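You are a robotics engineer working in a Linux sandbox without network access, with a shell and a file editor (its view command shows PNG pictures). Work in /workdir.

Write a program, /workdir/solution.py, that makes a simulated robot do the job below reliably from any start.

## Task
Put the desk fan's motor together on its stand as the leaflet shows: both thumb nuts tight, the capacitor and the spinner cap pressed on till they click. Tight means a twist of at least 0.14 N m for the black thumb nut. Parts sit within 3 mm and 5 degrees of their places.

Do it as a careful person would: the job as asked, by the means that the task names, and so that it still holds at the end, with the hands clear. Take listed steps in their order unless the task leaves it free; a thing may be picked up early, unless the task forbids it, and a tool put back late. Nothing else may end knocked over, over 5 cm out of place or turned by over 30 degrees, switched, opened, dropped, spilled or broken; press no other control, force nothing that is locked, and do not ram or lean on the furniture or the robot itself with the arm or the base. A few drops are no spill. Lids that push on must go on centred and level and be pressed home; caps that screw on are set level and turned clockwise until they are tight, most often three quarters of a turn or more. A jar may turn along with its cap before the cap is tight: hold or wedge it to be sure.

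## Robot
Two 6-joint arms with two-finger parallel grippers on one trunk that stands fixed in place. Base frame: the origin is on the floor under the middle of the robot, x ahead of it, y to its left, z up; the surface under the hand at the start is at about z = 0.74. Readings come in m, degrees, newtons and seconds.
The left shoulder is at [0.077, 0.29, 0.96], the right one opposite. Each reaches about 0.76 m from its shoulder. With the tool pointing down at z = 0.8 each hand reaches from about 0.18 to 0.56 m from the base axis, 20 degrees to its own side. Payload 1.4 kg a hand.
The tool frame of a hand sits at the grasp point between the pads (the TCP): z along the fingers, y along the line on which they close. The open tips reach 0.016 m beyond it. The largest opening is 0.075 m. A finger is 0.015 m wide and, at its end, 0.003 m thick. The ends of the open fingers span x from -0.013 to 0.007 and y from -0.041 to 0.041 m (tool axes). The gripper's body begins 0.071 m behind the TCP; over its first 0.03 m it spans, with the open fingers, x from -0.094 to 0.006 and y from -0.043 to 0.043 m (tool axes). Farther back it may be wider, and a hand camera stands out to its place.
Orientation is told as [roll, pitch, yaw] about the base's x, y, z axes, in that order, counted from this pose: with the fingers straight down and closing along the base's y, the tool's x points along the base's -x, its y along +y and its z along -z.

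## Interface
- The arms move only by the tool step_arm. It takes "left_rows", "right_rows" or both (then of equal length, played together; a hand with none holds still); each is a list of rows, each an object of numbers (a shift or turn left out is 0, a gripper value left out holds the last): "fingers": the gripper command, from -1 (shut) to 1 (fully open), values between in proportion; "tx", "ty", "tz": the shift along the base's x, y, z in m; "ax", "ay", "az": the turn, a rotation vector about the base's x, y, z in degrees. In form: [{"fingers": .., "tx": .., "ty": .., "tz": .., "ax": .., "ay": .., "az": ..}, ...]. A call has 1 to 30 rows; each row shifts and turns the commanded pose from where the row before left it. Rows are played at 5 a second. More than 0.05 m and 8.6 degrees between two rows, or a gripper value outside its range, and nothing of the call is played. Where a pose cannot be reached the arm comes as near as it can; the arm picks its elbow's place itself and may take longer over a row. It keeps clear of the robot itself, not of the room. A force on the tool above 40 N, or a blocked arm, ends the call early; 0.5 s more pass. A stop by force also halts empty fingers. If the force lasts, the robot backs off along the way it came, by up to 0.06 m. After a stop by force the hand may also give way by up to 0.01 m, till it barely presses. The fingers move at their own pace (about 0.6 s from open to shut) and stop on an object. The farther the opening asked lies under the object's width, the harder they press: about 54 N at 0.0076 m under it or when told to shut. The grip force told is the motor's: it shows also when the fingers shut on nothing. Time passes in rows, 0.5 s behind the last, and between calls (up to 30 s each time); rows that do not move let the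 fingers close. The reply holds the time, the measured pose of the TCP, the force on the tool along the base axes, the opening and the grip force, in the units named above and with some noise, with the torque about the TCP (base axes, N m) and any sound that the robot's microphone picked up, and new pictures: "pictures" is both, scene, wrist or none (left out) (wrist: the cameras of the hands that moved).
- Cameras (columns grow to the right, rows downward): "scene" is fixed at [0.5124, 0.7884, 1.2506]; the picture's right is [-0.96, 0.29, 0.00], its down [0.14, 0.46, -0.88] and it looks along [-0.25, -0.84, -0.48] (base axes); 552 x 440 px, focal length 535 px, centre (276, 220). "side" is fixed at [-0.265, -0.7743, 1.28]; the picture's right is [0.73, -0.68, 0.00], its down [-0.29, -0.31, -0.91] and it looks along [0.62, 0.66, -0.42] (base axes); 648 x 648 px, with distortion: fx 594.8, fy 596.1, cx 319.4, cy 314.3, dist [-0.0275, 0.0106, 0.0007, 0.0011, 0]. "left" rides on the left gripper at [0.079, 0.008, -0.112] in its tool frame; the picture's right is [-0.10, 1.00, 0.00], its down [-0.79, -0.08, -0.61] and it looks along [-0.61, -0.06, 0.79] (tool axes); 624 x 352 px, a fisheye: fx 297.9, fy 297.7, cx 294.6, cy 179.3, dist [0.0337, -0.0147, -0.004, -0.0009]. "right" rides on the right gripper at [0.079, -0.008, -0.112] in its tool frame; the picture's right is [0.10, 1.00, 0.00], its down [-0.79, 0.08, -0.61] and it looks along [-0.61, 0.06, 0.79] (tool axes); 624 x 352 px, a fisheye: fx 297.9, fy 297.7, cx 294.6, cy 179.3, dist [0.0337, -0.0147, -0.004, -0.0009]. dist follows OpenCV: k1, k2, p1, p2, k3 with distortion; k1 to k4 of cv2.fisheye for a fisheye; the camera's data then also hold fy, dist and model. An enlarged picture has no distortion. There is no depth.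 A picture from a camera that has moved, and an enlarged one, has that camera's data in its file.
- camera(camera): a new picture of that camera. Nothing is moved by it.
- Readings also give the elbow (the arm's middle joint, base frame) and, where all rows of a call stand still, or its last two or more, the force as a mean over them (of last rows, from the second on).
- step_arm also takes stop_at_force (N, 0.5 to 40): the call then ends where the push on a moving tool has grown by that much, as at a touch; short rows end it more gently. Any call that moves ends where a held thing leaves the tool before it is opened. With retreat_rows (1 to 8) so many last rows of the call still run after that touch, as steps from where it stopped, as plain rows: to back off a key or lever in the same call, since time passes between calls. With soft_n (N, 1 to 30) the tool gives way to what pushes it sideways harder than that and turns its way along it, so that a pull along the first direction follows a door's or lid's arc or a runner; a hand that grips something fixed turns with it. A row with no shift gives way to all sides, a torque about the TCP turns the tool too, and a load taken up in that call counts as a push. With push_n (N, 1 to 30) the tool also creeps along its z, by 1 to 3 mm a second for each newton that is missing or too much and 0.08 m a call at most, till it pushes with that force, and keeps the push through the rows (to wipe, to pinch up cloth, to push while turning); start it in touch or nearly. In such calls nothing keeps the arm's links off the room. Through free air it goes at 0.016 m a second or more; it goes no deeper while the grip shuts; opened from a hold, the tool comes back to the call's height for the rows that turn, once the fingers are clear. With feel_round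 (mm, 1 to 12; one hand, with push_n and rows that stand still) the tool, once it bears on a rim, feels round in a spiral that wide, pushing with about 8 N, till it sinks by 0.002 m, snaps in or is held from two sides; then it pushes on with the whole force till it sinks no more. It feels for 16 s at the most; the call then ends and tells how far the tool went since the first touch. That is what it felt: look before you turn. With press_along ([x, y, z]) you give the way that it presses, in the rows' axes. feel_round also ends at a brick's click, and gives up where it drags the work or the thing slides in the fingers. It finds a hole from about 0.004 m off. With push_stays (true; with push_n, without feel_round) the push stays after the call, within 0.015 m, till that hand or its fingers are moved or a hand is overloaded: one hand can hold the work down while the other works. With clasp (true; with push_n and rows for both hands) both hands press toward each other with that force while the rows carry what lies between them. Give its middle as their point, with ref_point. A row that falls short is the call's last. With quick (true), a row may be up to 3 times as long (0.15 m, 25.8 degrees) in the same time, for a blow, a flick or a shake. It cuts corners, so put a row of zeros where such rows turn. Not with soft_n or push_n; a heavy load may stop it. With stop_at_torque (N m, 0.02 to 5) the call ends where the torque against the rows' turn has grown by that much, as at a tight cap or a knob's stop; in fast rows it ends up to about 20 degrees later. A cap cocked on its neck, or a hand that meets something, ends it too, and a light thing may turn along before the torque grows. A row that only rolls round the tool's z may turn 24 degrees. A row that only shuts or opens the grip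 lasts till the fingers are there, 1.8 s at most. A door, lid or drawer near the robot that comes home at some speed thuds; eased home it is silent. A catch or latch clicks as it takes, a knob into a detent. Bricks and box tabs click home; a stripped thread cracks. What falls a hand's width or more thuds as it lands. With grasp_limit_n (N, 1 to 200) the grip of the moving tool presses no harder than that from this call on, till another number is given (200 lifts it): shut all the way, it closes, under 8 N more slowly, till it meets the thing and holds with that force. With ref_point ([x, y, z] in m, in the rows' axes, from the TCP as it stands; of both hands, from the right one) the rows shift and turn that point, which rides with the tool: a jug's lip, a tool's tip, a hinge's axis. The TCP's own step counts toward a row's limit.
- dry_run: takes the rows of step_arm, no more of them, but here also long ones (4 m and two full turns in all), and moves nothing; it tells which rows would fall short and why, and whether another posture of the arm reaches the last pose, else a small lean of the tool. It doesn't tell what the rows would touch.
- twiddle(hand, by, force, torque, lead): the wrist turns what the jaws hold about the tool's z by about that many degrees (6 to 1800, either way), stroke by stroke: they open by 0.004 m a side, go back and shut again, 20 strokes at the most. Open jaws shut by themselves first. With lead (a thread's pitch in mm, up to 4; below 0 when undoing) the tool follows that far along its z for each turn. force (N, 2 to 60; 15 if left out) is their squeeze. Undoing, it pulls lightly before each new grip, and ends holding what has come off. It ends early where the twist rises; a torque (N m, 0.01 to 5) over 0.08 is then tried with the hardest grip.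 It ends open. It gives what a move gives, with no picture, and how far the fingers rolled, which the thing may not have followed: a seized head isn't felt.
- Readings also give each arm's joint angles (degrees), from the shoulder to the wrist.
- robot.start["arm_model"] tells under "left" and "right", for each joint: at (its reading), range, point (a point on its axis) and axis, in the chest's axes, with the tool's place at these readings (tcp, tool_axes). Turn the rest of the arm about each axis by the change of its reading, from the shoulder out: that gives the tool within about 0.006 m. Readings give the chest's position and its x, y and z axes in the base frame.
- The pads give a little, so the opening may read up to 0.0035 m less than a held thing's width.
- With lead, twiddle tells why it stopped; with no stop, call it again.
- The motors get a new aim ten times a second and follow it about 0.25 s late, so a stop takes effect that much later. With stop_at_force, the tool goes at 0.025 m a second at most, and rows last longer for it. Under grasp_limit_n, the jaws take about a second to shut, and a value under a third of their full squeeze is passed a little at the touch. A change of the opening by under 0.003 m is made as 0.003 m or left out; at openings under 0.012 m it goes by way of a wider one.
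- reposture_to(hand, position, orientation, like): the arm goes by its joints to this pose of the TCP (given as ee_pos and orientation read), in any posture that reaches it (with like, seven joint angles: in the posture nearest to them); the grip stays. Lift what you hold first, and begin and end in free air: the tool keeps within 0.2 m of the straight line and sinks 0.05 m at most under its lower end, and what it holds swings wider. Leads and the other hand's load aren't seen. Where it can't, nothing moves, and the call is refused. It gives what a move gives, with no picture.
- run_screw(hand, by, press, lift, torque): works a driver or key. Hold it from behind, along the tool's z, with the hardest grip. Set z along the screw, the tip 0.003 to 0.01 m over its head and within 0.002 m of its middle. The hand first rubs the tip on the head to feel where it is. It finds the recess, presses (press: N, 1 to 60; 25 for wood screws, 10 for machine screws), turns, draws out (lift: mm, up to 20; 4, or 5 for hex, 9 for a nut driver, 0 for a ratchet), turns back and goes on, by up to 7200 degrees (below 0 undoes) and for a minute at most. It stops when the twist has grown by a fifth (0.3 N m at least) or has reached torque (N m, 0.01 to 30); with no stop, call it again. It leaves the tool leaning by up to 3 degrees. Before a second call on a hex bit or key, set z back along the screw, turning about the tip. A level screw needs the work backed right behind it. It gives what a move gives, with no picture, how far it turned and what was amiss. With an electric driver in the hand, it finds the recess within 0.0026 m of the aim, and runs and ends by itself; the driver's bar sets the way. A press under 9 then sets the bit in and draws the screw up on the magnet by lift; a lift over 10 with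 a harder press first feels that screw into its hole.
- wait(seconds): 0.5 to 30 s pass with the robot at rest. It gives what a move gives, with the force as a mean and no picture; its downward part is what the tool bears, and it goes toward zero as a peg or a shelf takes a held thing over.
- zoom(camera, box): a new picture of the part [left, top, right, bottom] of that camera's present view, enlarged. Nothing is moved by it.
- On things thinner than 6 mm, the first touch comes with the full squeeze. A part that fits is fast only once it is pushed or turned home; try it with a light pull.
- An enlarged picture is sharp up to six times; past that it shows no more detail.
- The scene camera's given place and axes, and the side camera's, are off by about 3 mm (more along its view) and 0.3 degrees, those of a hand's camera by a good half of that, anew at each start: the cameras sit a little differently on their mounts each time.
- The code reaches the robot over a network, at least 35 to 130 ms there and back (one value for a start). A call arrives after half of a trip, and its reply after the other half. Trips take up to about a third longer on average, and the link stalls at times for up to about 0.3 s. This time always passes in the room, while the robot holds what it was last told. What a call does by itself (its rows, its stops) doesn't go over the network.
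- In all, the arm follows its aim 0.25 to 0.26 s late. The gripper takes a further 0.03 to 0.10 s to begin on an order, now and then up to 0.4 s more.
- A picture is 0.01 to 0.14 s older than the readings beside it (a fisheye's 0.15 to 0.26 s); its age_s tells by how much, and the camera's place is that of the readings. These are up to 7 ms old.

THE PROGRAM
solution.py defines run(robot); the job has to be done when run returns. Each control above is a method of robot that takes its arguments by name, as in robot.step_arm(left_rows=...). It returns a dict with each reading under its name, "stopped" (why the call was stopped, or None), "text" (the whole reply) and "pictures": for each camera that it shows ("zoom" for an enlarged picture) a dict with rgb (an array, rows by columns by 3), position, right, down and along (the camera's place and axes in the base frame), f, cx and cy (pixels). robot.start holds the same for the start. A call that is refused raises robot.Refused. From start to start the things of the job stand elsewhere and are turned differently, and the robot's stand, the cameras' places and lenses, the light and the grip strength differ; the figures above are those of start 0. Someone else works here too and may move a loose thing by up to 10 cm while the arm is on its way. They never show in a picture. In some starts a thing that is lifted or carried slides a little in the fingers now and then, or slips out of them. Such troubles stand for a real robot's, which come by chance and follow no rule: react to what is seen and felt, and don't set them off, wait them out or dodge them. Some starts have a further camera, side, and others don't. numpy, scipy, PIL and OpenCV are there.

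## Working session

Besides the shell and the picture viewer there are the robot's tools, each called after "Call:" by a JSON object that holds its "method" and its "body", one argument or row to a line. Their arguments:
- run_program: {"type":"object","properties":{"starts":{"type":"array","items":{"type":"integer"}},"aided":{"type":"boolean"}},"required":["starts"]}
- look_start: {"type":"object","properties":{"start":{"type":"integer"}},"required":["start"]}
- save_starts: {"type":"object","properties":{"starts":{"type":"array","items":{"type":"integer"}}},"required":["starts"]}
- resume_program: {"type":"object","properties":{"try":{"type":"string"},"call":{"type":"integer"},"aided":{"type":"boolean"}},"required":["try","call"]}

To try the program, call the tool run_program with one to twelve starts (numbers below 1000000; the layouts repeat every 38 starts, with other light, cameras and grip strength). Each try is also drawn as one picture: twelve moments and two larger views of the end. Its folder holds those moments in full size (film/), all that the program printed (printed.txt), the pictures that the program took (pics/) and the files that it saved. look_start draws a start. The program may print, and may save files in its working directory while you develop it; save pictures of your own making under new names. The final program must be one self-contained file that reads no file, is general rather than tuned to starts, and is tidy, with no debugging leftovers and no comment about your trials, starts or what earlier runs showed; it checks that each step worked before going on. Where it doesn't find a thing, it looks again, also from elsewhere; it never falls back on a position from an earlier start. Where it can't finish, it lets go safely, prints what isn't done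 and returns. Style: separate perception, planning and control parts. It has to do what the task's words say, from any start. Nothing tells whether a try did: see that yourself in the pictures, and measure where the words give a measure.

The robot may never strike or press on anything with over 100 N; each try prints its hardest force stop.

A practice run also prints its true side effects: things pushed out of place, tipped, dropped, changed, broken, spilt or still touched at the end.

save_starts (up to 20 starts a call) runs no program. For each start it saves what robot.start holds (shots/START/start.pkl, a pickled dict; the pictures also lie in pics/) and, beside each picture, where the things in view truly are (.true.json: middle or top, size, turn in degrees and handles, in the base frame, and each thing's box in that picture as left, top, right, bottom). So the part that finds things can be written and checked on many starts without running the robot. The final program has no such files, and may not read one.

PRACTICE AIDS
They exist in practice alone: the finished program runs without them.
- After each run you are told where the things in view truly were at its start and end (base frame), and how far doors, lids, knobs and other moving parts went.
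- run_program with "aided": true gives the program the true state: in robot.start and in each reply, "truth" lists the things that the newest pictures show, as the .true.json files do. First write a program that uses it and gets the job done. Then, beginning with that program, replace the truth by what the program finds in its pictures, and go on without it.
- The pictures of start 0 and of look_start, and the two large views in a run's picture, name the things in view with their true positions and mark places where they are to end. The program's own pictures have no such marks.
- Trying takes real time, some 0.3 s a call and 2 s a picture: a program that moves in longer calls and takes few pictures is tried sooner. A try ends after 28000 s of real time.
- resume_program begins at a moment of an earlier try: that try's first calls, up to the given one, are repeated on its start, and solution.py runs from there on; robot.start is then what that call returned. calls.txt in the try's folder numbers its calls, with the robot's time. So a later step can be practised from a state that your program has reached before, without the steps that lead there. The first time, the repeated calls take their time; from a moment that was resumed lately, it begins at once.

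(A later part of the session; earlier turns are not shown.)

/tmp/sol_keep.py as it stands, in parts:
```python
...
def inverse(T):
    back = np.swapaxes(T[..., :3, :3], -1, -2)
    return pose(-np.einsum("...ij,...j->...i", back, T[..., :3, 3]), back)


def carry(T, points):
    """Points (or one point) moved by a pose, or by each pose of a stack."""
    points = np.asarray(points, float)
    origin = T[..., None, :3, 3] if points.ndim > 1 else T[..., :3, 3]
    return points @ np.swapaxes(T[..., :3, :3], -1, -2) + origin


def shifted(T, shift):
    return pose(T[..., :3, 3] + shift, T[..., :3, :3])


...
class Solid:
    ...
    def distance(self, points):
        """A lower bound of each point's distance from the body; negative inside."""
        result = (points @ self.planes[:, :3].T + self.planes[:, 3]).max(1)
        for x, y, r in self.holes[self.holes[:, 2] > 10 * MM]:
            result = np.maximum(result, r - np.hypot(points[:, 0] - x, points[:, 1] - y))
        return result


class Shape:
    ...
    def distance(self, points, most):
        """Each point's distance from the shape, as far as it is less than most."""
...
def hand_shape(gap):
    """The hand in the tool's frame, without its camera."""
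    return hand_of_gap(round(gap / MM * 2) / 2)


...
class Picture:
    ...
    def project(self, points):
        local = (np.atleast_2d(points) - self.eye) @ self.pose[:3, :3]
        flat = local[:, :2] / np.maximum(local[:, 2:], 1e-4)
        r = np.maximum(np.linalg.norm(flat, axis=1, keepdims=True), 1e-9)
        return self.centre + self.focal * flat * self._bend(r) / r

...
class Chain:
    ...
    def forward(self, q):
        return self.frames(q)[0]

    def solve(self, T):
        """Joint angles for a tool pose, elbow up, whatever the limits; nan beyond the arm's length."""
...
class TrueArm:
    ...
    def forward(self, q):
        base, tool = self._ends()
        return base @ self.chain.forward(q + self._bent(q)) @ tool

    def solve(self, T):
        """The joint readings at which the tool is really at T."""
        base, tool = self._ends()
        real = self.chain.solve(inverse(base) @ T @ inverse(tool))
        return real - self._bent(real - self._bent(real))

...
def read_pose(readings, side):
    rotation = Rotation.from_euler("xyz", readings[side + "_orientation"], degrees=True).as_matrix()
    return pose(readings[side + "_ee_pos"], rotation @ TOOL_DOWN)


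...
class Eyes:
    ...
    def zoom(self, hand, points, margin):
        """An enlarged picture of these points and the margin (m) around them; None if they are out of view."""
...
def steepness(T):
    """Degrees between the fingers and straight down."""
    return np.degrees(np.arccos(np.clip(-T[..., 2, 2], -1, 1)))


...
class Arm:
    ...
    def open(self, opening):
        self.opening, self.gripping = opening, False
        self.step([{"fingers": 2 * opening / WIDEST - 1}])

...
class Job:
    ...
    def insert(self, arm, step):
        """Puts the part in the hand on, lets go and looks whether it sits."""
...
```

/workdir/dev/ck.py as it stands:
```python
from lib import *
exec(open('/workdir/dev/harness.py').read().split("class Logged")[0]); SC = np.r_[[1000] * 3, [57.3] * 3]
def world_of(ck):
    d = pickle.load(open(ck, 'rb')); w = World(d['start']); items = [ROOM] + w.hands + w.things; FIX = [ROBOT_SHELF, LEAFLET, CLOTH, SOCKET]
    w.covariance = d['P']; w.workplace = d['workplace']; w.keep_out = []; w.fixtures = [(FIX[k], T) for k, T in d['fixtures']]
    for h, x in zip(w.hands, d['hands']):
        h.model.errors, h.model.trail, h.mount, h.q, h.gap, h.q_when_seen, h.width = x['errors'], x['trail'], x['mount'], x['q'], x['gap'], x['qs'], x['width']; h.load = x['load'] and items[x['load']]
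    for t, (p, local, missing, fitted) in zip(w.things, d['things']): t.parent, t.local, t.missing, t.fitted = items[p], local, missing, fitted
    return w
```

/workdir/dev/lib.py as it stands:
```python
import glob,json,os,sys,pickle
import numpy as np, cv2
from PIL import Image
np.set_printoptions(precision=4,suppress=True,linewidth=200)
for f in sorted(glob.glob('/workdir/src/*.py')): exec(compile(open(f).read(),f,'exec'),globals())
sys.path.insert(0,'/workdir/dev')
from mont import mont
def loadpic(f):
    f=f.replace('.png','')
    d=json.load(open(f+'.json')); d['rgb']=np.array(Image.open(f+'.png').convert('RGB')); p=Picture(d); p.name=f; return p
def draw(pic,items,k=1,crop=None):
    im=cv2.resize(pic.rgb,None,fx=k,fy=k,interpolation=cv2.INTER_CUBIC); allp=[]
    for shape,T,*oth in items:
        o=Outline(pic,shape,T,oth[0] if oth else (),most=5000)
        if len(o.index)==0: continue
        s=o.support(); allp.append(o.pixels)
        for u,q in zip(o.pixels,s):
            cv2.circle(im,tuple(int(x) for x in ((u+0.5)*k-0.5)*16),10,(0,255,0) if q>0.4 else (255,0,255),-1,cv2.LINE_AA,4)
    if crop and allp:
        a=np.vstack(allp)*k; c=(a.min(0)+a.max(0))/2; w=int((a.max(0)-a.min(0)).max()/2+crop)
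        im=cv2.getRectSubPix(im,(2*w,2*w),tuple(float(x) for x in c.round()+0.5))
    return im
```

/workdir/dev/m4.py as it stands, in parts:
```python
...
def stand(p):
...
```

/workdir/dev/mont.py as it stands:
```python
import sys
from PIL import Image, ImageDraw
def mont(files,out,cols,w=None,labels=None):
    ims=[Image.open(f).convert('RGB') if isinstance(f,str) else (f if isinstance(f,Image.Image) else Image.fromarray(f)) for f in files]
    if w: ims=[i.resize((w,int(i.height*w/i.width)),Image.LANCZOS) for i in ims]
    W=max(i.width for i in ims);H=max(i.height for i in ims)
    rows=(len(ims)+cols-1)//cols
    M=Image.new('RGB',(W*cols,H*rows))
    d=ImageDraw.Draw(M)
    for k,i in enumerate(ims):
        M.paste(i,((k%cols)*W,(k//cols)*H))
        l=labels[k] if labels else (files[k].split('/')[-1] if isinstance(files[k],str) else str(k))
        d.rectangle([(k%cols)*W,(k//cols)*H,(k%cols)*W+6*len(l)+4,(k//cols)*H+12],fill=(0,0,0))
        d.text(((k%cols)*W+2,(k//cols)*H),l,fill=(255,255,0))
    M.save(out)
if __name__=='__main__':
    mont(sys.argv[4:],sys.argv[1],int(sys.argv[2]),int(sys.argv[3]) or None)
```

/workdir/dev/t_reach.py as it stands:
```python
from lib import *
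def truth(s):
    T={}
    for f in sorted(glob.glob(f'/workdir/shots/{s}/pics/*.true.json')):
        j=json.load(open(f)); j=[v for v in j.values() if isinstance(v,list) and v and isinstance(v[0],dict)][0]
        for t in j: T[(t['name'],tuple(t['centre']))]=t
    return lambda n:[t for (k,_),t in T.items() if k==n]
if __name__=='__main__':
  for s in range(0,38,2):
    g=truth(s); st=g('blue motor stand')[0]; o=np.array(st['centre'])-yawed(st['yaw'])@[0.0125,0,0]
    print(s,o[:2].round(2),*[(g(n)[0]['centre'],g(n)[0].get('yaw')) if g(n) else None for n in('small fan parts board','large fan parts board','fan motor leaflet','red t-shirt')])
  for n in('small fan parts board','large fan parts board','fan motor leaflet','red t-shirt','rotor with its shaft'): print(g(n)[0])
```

Call:
{"method": "resume_program", "body": {
  "try": "031_start5",
  "call": 75,
  "aided": true
}}

```text
start 5: the program ran to its end; ended at 169 s after 5 calls; force stops 0; side effects: fan stand is still touched; picture: runs/032_start5/film.png
truly, at the start (base frame, m): blue motor stand middle [0.393, 0.109, 0.783], turned -33.0 degrees; bronze bush middle [0.372, 0.245, 0.747], turned -179.0 degrees; wound stator middle [0.249, -0.102, 0.762], turned 71.0 degrees; rotor with its shaft middle [0.456, 0.329, 0.804], turned -90.0 degrees; red fibre collar middle [0.352, 0.327, 0.753], turned -172.0 degrees; front motor shell middle [0.21, -0.293, 0.755], turned 89.0 degrees; teal fan blade middle [0.429, -0.26, 0.761], turned 80.0 degrees; black thumb nut middle [0.359, 0.408, 0.749], turned 126.0 degrees; black thumb nut middle [0.28, 0.323, 0.754], turned -91.0 degrees; yellow run capacitor middle [0.3, 0.275, 0.755], turned -57.0 degrees; white spinner cap middle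 [0.365, 0.36, 0.758], turned 2.0 degrees; small fan parts board middle [0.361, 0.33, 0.752], turned -90.0 degrees; large fan parts board middle [0.36, -0.22, 0.744], turned -90.0 degrees; fan motor leaflet middle [0.648, -0.003, 0.873], turned -90.0 degrees; red t-shirt middle [0.641, 0.339, 0.772], its own corners (two of the hem, then the upper outer ends) [[0.637, 0.418, 0.741], [0.645, 0.346, 0.741], [0.543, 0.29, 0.741], [0.718, 0.394, 0.741]], the middle of its top edge [0.619, 0.255, 0.745], 20% lying open
truly, at the end (base frame, m): blue motor stand middle [0.31, 0.057, 0.783], turned -32.0 degrees; bronze bush middle [0.398, 0.201, 0.747], turned -179.0 degrees; wound stator middle [0.249, -0.102, 0.762], turned 71.0 degrees; rotor with its shaft middle [0.456, 0.329, 0.804], turned -90.0 degrees; red fibre collar middle [0.352, 0.327, 0.753], turned -172.0 degrees; front motor shell middle [0.21, -0.293, 0.755], turned 89.0 degrees; teal fan blade middle [0.429, -0.26, 0.761], turned 80.0 degrees; black thumb nut middle [0.359, 0.408, 0.749], turned 126.0 degrees; black thumb nut middle [0.28, 0.323, 0.754], turned -91.0 degrees; yellow run capacitor middle [0.3, 0.275, 0.755], turned -57.0 degrees; white spinner cap middle [0.365, 0.36, 0.758], turned 2.0 degrees; small fan parts board middle [0.361, 0.33, 0.752], turned -90.0 degrees; red t-shirt middle [0.641, 0.339, 0.772], its own corners (two of the hem, then the upper outer ends) [[0.637, 0.418, 0.741], [0.645, 0.346, 0.741], [0.543, 0.29, 0.741], [0.718, 0.394, 0.741]], the middle of its top edge [0.619, 0.255, 0.745], 20% lying open; fan motor leaflet middle [0.648, -0.003, 0.873], turned -90.0 degrees; large fan parts board middle [0.36, -0.22, 0.744], turned -90.0 degrees; mug middle [0.02, -0.61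, 0.847], turned 110.0 degrees
time_s: 168.6
left_ee_pos: [0.3976, 0.194, 0.7659]
left_orientation: [-4.1, 36.2, -90.6]
left_force: [1.2, -0.9, 16.8]
left_mean force: [0.44, -0.83, 17.49]
left_moment: [-1.94, 0.52, -0.01]
left_finger_gap: 0.0263
left_grasp_force: 0.5
left_joint angles: [34.5, 60.9, 0.0, 78.8, 66.0, 116.6, -48.6]
left_elbow: [0.2661, 0.1581, 1.0892]
right_ee_pos: [0.2721, -0.4396, 0.9714]
right_orientation: [-1.0, -1.0, -21.5]
right_force: [0.1, 0.2, 0.0]
right_mean force: [0.72, -0.06, 0.12]
right_moment: [0.0, 0.04, -0.04]
right_finger_gap: 0.0751
right_grasp_force: 0.1
right_joint angles: [-31.1, 4.4, 0.0, 101.9, 72.6, 90.8, -9.7]
right_elbow: [0.094, -0.3209, 1.223]
chest position: [-0.0002, -0.0, 0.9601]
chest axes: [[1.0, 0.0, 0.0002], [0.0, 1.0, 0.0], [-0.0002, 0.0, 1.0]]
```

```bash
cd /workdir && ls runs/032_start5/pics | grep png; python3 -c "
import sys,glob; sys.path.insert(0,'dev')
from mont import mont
from PIL import Image
fs=sorted(glob.glob('runs/032_start5/pics/*zoom.png'))
mont([Image.open(f) for f in fs],'v/a.png',2,None,['']*len(fs))"
```

```text
098_scene.png
099_zoom.png
100_side.png
101_zoom.png
```

View /workdir/v/a.png

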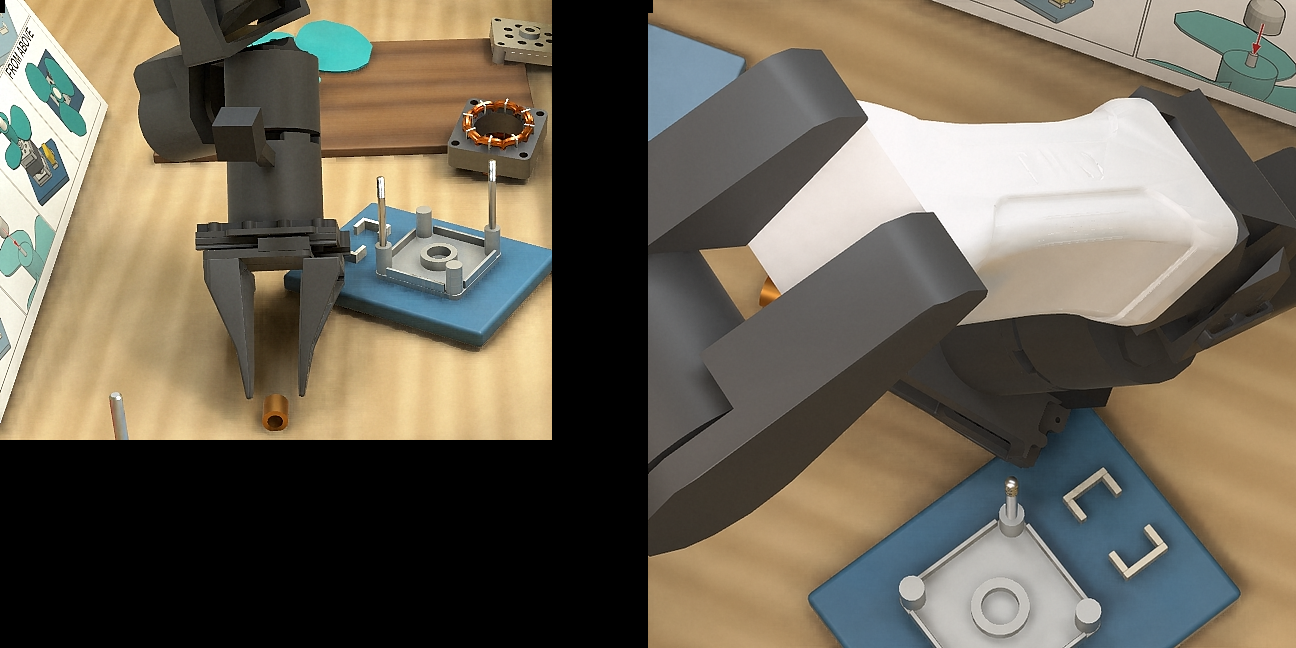

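```bash
cd /workdir && cat > /tmp/r1.py <<'EOF'
import sys; sys.path.insert(0,'/workdir/dev')
from ck import *
np.set_printoptions(precision=1,suppress=True)
w=world_of('/workdir/runs/031_start5/ck_0.pkl')
h=w.hands[0]
q=h.chain.solve(read_pose({'left_ee_pos':[0.3976, 0.194, 0.7659],'left_orientation':[-4.1, 36.2, -90.6]},'left'))
T=h.model.forward(q); print(T[:3,3]*1000,T[:3,:3]*100, steepness(T))
print(carry(T,np.array([(-94,43,-71),(-94,-43,-71),(-94,43,-101),(-94,-43,-101)])*MM)*1000)
pr=carry(inverse(T)@w.stand.pose,STAND.shape.probes)
d=hand_shape(0.026).distance(pr,0.05); k=d.argmin(); print(d[k]*1000,'tool',pr[k]*1000,'stand',STAND.shape.probes[k]*1000,'room',carry(w.stand.pose,STAND.shape.probes[k])*1000)
ims=[]
for f in ['099_zoom','101_zoom']:
    p=loadpic('/workdir/runs/032_start5/pics/'+f); im=cv2.resize(p.rgb,None,fx=1.4,fy=1.4)
    for shape,U,c in ((hand_shape(0.026),T,(255,0,255)),(STAND.shape,w.stand.pose,(0,255,0))):
        for s in shape.solids:
            for u in p.project(carry(U,s.edges[:,:3])): cv2.circle(im,tuple(int(x) for x in u*1.4*16),12,c,-1,cv2.LINE_AA,4)
    ims.append(Image.fromarray(im))
mont(ims,'/workdir/v/a.png',2,None,['']*2)
EOF
python3 /tmp/r1.py
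```

```text
[405.4 185.1 765.3] [[ -0.3 100.    0.2]
 [ 80.9   0.1  58.7]
 [ 58.7   0.3 -80.9]] 35.971247003085274
[[448.5  67.4 767.7]
 [362.5  67.3 767.4]
 [448.5  49.7 792. ]
 [362.5  49.6 791.7]]
8.662514833767627 tool [-122.6  -32.4  -79.3] stand [68.1 19.  17.4] room [373.2  39.3 757.3]
```

View /workdir/v/a.png

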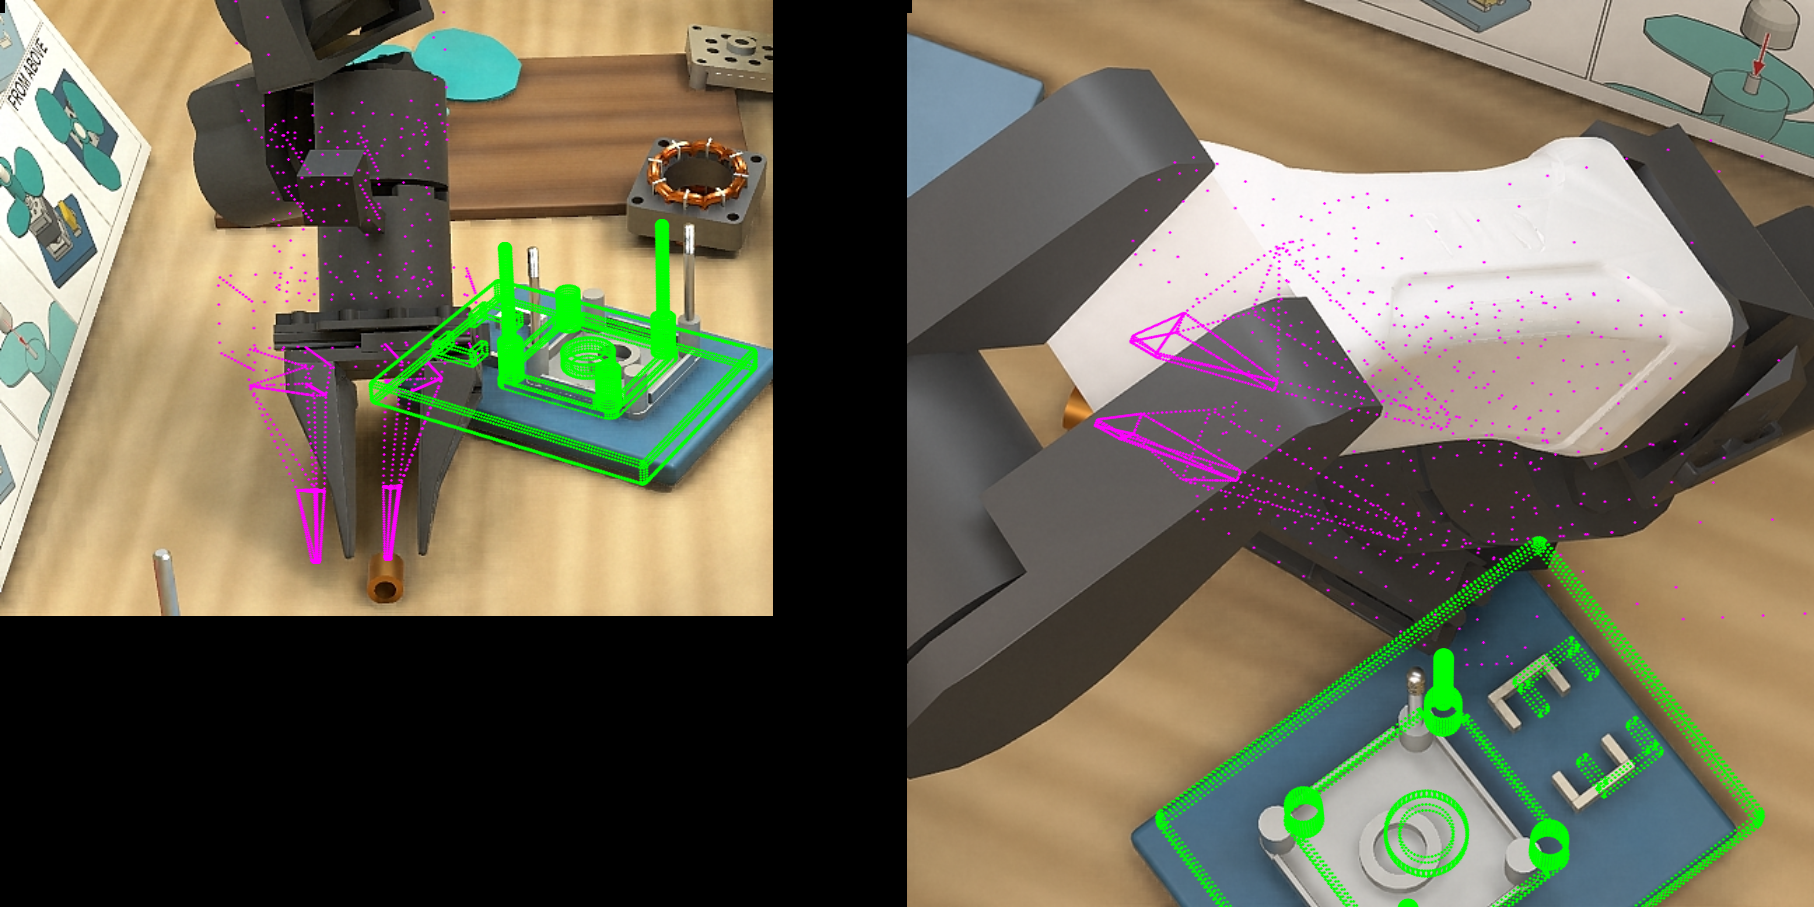

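```bash
cd /workdir && cat > solution.py <<'EOF'
import numpy as np, json
def run(robot):
    r=robot.step_arm(left_rows=[{"tx":0.06/6,"ty":0.2/6,"tz":-0.03/6,"ax":5,"az":-2.5,"fingers":-0.3}]*6+[{}])
    for k in range(2):
        p=robot.camera(camera="scene")["pictures"]["scene"]
        A=np.array([p["right"],p["down"],p["along"]]); l=A@(np.array(r["left_ee_pos"])+[0.02,-0.04,0.06]-p["position"])
        u,v=p["cx"]+p["f"]*l[0]/l[2],p["cy"]+p["f"]*l[1]/l[2]; d=p["f"]*0.13/l[2]
        robot.zoom(camera="scene",box=[int(u-d),int(v-d),int(u+d),int(v+d)])
        print(r["left_ee_pos"],r["left_orientation"],r["left_finger_gap"])
        r=robot.step_arm(left_rows=[{"ax":-2.5,"az":-7}]*12+[{}])
EOF
```

```text
(no output)
```

Call:
{"method": "run_program", "body": {
  "starts": [5],
  "aided": true
}}

```text
start 5: the program ran to its end; ended at 6 s after 7 calls; force stops 0; side effects: none; picture: runs/033_start5/film.png
truly, at the start (base frame, m): blue motor stand middle [0.393, 0.109, 0.783], turned -33.0 degrees; bronze bush middle [0.372, 0.245, 0.747], turned -179.0 degrees; wound stator middle [0.249, -0.102, 0.762], turned 71.0 degrees; rotor with its shaft middle [0.456, 0.329, 0.804], turned -90.0 degrees; red fibre collar middle [0.352, 0.327, 0.753], turned -172.0 degrees; front motor shell middle [0.21, -0.293, 0.755], turned 89.0 degrees; teal fan blade middle [0.429, -0.26, 0.761], turned 80.0 degrees; black thumb nut middle [0.359, 0.408, 0.749], turned 126.0 degrees; black thumb nut middle [0.28, 0.323, 0.754], turned -91.0 degrees; yellow run capacitor middle [0.3, 0.275, 0.755], turned -57.0 degrees; white spinner cap middle [0.365, 0.36, 0.758], turned 2.0 degrees; small fan parts board middle [0.361, 0.33, 0.752], turned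 -90.0 degrees; large fan parts board middle [0.36, -0.22, 0.744], turned -90.0 degrees; fan motor leaflet middle [0.648, -0.003, 0.873], turned -90.0 degrees; red t-shirt middle [0.641, 0.339, 0.772], its own corners (two of the hem, then the upper outer ends) [[0.637, 0.418, 0.741], [0.645, 0.346, 0.741], [0.543, 0.29, 0.741], [0.718, 0.394, 0.741]], the middle of its top edge [0.619, 0.255, 0.745], 20% lying open
truly, at the end (base frame, m): blue motor stand middle [0.393, 0.109, 0.783], turned -33.0 degrees; bronze bush middle [0.372, 0.245, 0.747], turned -179.0 degrees; wound stator middle [0.249, -0.102, 0.762], turned 71.0 degrees; rotor with its shaft middle [0.456, 0.329, 0.804], turned -90.0 degrees; red fibre collar middle [0.352, 0.327, 0.753], turned -172.0 degrees; front motor shell middle [0.21, -0.293, 0.755], turned 89.0 degrees; teal fan blade middle [0.429, -0.26, 0.761], turned 80.0 degrees; black thumb nut middle [0.359, 0.408, 0.749], turned 126.0 degrees; black thumb nut middle [0.28, 0.323, 0.754], turned -91.0 degrees; yellow run capacitor middle [0.3, 0.275, 0.755], turned -57.0 degrees; white spinner cap middle [0.365, 0.36, 0.758], turned 2.0 degrees; small fan parts board middle [0.361, 0.33, 0.752], turned -90.0 degrees; large fan parts board middle [0.36, -0.22, 0.744], turned -90.0 degrees; red t-shirt middle [0.641, 0.339, 0.772], its own corners (two of the hem, then the upper outer ends) [[0.637, 0.418, 0.741], [0.645, 0.346, 0.741], [0.543, 0.29, 0.741], [0.718, 0.394, 0.741]], the middle of its top edge [0.619, 0.255, 0.745], 20% lying open; fan motor leaflet middle [0.648, -0.003, 0.873], turned -90.0 degrees
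[0.3505, 0.4646, 0.9533] [29.8, 3.5, -13.9] 0.0266
[0.351, 0.4642, 0.953] [14.5, -14.9, -87.3] 0.0266
```

```bash
cd /workdir && cat > /tmp/r2.py <<'EOF'
import sys; sys.path.insert(0,'/workdir/dev')
from ck import *
w=world_of('/workdir/runs/031_start5/ck_9.pkl'); h=w.hands[0]
ims=[]
for f,(p_,o_) in zip(sorted(glob.glob('/workdir/runs/033_start5/pics/*zoom.png')),(([0.3505, 0.4646, 0.9533],[29.8, 3.5, -13.9]),([0.351, 0.4642, 0.953],[14.5, -14.9, -87.3]))):
    T=h.model.forward(h.chain.solve(read_pose({'left_ee_pos':p_,'left_orientation':o_},'left')))
    p=loadpic(f); k=900/p.size[0]; im=cv2.resize((255*(p.rgb/255.)**0.55).astype(np.uint8),None,fx=k,fy=k,interpolation=cv2.INTER_CUBIC)
    T=shifted(T,np.array([-8,3,0])*MM)
    for shape in (hand_shape(0.026),CAMERA_BODY):
      for s in shape.solids:
        from scipy.spatial import ConvexHull
        u=p.project(carry(T,s.corners)); u=u[ConvexHull(u).vertices]
        cv2.polylines(im,[np.int32(u*k*16)],True,(255,0,255),1,cv2.LINE_AA,4)
    ims.append(Image.fromarray(im))
mont(ims,'/workdir/v/a.png',2,None,['']*2)
EOF
python3 /tmp/r2.py
```

```text
(no output)
```

View /workdir/v/a.png

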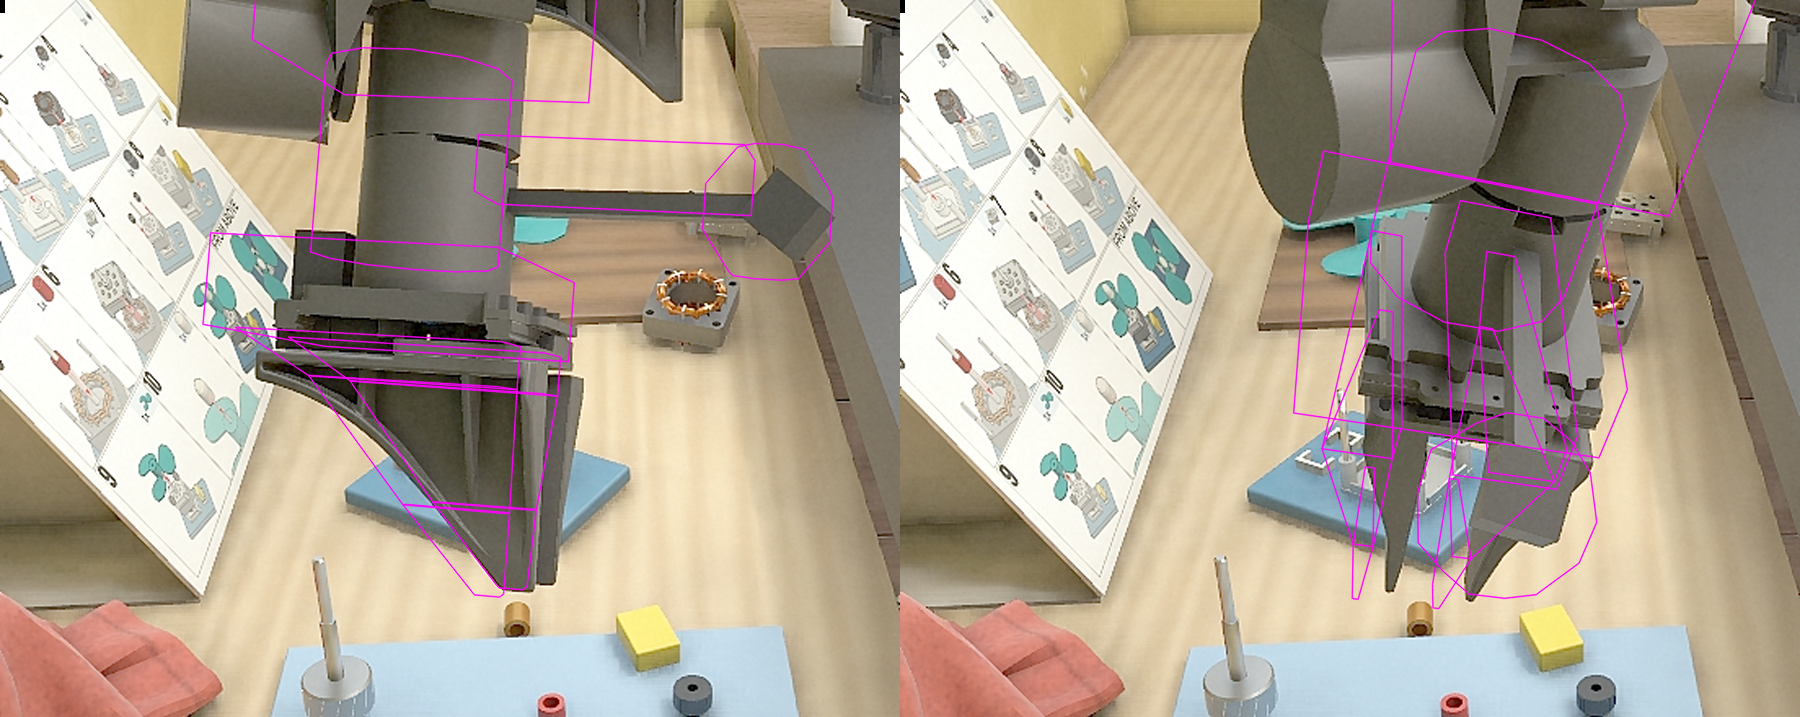

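```bash
cd /workdir && awk -F'[][ ]' '$2>=711 && $2<=730' runs/031_start5/dev.txt | grep -v "step l\|step r\|board" | cut -c1-200 | head -60
```

```text
[711 1175]      glide [-0.  0. 30.] -> [-1.4  -1.53 -3.16 -0.41  0.28  0.05] lag [-0.07 -0.66 -0.72  0.39  0.    0.01] 
[711 1175] <rise None cpu 0.1
[711 1175] >confirm right fan blade
[712 1175] match stand score 0.67 share 0.15 inn [ 0.39  1.69  0.16  0.87 -1.14  0.27] sd [0.67 0.69 0.42 0.12 0.12 0.21] t 0.3
[713 1175] match fan blade score 0.79 share 0.93 inn [ 0.51 -0.12  0.95 -0.11  0.26  0.1 ] sd [0.81 0.81 1.53 1.5  1.5  1.5 ] t 1.1
[713 1175] <confirm True cpu 1.8
[713 1175] SITS fan blade True [0.46 0.21 0.9 ] tilt 0.3 ['TRUE [0.307, 0.07, 0.843] yaw 75.0 tilt 0 z [0.83, 0.856]']
[713 1175] <insert None cpu 6.3
[713 1175] DONE 8 fan blade
[713 1175] CHECKPOINT 9 call 713
[713 1175] MOUNT 9 spinner cap
[713 1175] >inspect spinner cap
[713 1175] >gaze [378.49 357.81 758.23] 0.2 () ([  4.62   1.56 999.99] [  -4.62   -1.56 -999.99]) None
[715 1184] <gaze left cpu 0.4
[716 1184] identify spinner cap score 0.00 share 0.00 tilt 0 [378.49 357.81 758.23] t 3.1
[717 1184] match stand score 0.53 share 0.57 inn [ 1.3   0.32 -0.38  0.13 -0.16 -0.02] sd [1.16 0.8  0.71 0.14 0.15 0.2 ] t 0.2
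[717 1184] sightings spinner cap [('0.38', [548.0, 205.0]), ('0.36', [545.0, -170.0]), ('0.35', [416.0, 293.0])]
[718 1184] identify spinner cap score 0.41 share 0.90 tilt 155 [549.35 193.   765.79] t 3.1
[719 1184] identify spinner cap score 0.74 share 0.43 tilt 0 [413.91 291.87 758.84] t 3.9
[719 1184] >find spinner cap
[719 1184] >gaze [378.44 357.82 740.  ] 0.28 ()
[721 1204] <gaze right cpu 1.9
[722 1204] sightings spinner cap [('0.59', [413.0, 298.0]), ('0.41', [182.0, 323.0]), ('0.35', [182.0, 257.0])]
[723 1204] identify spinner cap score 0.87 share 1.00 tilt 0 [413.47 291.86 759.13] t 3.1
[723 1204] FOUND spinner cap [413.47 291.86 759.13] tilt 0 ['TRUE [0.402, 0.295, 0.758] yaw 2.0 tilt 0 z [0.748, 0.769]']
[723 1204] <find None cpu 6.3
[723 1204] >gaze [413.47 291.86 759.13] 0.2 ([ 427.16 -278.5  -860.22]) ([  0.33  -4.35 999.99] [  -0.33    4.35 -999.99]) None
[725 1216] <gaze left cpu 0.2
[726 1216] identify spinner cap score 0.79 share 0.81 tilt 1 [413.77 293.05 758.47] t 3.2
[726 1216] match spinner cap score 0.80 share 0.81 inn [  0.48   1.35  -0.69   0.84  -0.7  -13.69] sd [ 1.44  1.91  1.44  2.05  2.05 19.63] t 0.8
[727 1216] <inspect None cpu 22.9
[727 1216] SITS spinner cap False [ -33.73  252.92 -108.97] tilt 0.2 ['TRUE [0.402, 0.295, 0.758] yaw 2.0 tilt 0 z [0.748, 0.769]']
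[727 1216] >next_move spinner cap T[  0.   0. 117.] 0.004 (seat on its foot seat at a slant on its side)
[727 1216] <next_move (left Reach(steep 0 w 24 open 36 at [414.56 292.34 766.97]) seat) cpu 0.4
[727 1216] >take left spinner cap Reach(steep 0 w 24 open 36 at [414.56 292.34 766.97]) 50
[729 1224] match spinner cap score 0.82 share 1.00 inn [-0.16 -0.77  0.09 -0.26 -0.08 -3.05] sd [ 0.79  0.65  0.48  0.26  0.27 14.51] t 0.6
[730 1226]      glide [ -0.38   0.33 -11.64] -> [-0.26 -0.31  0.08  0.31 -0.11  0.47] lag [-0.31  0.81  0.16 -0.05 -0.54 -0.63] 
```

```bash
cd /workdir && cat dev/t_plan.py; cat dev/rec.py | head -40; ls shots | head -50 | tr '\n' ' '
```

```text
from lib import *
from t_reach import truth
import time
NAMES={STAND:'blue motor stand',SMALL_BOARD:'small fan parts board',LARGE_BOARD:'large fan parts board',BUSH:'bronze bush',STATOR:'wound stator',ROTOR:'rotor with its shaft',COLLAR:'red fibre collar',SHELL:'front motor shell',NUT:'black thumb nut',CAPACITOR:'yellow run capacitor',BLADE:'teal fan blade',CAP:'white spinner cap'}
def setup(s,seed=0):
    st=pickle.load(open(f'/workdir/shots/{s}/start.pkl','rb')); w=World(st); g=truth(s); rng=np.random.default_rng(seed+s)
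    for kind,n in NAMES.items():
        for th,t in zip(w.of_kind(kind),g(n)):
            R=yawed(t.get('yaw',0)+(90 if 'board' in n else 0)); c=np.array(t['centre']); tilt=t.get('tilt',0)
            if tilt>2:
                b=min(w.boards,key=lambda b:np.linalg.norm(b.centre-c)); l=carry(inverse(b.pose),c); d=np.abs(l[:2])-b.shape.hull.max(0)[:2]; k=d.argmax(); out=b.pose[:3,k]*np.sign(l[k])
                if kind is CAPACITOR: R=R@about((0,1,0),tilt*rng.choice([-1,1]))
                elif tilt>60: R=yawed(rng.uniform(0,360))@about((0,1,0),tilt)
                else: R=about(np.cross(UP,out),tilt)@R
            T=pose(c-R@kind.shape.centre,R)
            if not kind.seats: T[2,3]=TABLE
            elif lowest(kind.shape,T)<TABLE: T[2,3]+=TABLE-lowest(kind.shape,T)
            w.place(th,ROOM,T,doubt_of(.001,1))
    w.mark_out(); w.keep_out=[]
    return w
def one(s):
    w=setup(s); P=Planner(w); out='%2d '%s; t0=time.time(); c0=float(P.site_cost(w.stand.pose)); g=P.sites()
    if g:
        r=[P.transfer(h,w.stand,g) for h in w.hands]; r=[x for x in r if x]
        if r:
            c,a,b=min(r,key=lambda x:x[0]); tw=twist_between(w.stand.pose,b.place); out+='drag %.0fmm %.0fd l%.0f '%(np.linalg.norm(tw[:3])*1000,np.degrees(tw[5]),steepness(a.pose)); w.stand.local=b.place
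        else: out+='NODRAG '
    out+='site %.0f>%.1f (%.1fs)|'%(c0,P.site_cost(w.stand.pose),time.time()-t0); nuts=0
    for th in w.parts:
        if not th.found: out+=' %s?'%th.kind.name[:3]; continue
        seat=th.kind.seats[nuts if th.kind is NUT else 0]; nuts+=th.kind is NUT; short=6*MM*(th.kind in(COLLAR,NUT)); out+=' '+th.kind.name.split()[-1][:5]+':'; t0=time.time()
        hands=sorted(w.hands,key=lambda h:np.linalg.norm(h.base-th.centre))
        for k in range(4):
            r=None
            for tag,mk in (('S',lambda h:P.seat(th,seat,33,short)),('U',lambda h:th.kind is not ROTOR and P.set_down(h,th,True)),('T',lambda h:P.seat(th,seat,47,short)),('L',lambda h:th.kind.sides and P.set_down(h,th,False))):
                for h in hands:
                    g=mk(h); r=g and P.transfer(h,th,g)
                    if r: break
                if r: break
            if not r: out+='FAIL'; break
            out+='%s%s%.0f'%(tag,'' if h is hands[0] else '*',r[0])
            if tag in 'ST': break
            T=r[2].place; T=turned_about(T,carry(T,th.kind.middle),swing(T[:3,2],UP)) if tag=='U' else T; th.local=T
        if time.time()-t0>5: out+='(%.0fs)'%(time.time()-t0)
        w.place(th,w.stand,w.stand.pose@seat,doubt_of(.001,1))
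        if th.kind is NUT:
            c,arc=min((P.stroke(h,th,.028) for h in w.hands),key=lambda x:x[0]); out+='a%.0f/%.0f'%(7.5*(len(arc)-1),steepness(arc[0])) if np.isfinite(c) else 'aFAIL'
    return out
if __name__=='__main__':
    from multiprocessing import Pool
    for o in Pool(2).imap(one,[int(x) for x in sys.argv[1:]] or range(38)): print(o,flush=True)
from lib import *
STARTS=[1,3,4,5,6,8,17,20,21,24,34,35]
NAMES={STAND:'blue motor stand',SMALL_BOARD:'small fan parts board',LARGE_BOARD:'large fan parts board',BUSH:'bronze bush',STATOR:'wound stator',ROTOR:'rotor with its shaft',COLLAR:'red fibre collar',SHELL:'front motor shell',NUT:'black thumb nut',CAPACITOR:'yellow run capacitor',BLADE:'teal fan blade',CAP:'white spinner cap'}
KIND={v:k for k,v in NAMES.items()}
def load(s):
    d=pickle.load(open(f'/workdir/runs/029_start{s}/rec.pkl','rb')); w=World(d['start'])
    for h,m,e in zip(w.hands,d['mounts'],d['errors']): h.mount=m; h.model.errors=e
    for t,T in zip(w.things,d['big']): w.place(t,ROOM,T,doubt_of(.001,.3))
    truth={}
    for r in d['rec']:
        h=w.hands[r['side']=='right']; data=dict(d['start']['pictures'][r['side']]); data['rgb']=r['rgb']
        if r['tag']=='zoom':
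            data.update(f=r['focal'][0],fy=r['focal'][1],cx=r['centre'][0]+.5,cy=r['centre'][1]+.5,model=None,dist=np.zeros(5))
        else:
            for t in r['truth']: truth[(t['name'],tuple(t['centre']))]=t
        p=Picture(data); p.pose=r['pose']; p.hand=h; p.tool=r['tool']; p.blockers=[(hand_shape(r['gap']),r['tool'])]; r['pic']=p
    return w,d['rec'],list(truth.values()),d
if __name__=='__main__':
    rows=[]
    for s in (3,6,20):
        w,rec,truth,d=load(s); ims=[r['rgb'] for r in rec if r['tag']!='zoom']
        rows+=[np.hstack(ims[:4]),np.hstack(ims[4:])]
    Image.fromarray(np.vstack(rows)).resize((1872,1584)).save('/workdir/v/a.png')
0 1 10 11 12 13 14 15 16 17 18 19 2 20 21 22 23 24 25 26 27 28 29 3 30 31 32 33 34 35 36 37 4 5 6 7 8 9 
```

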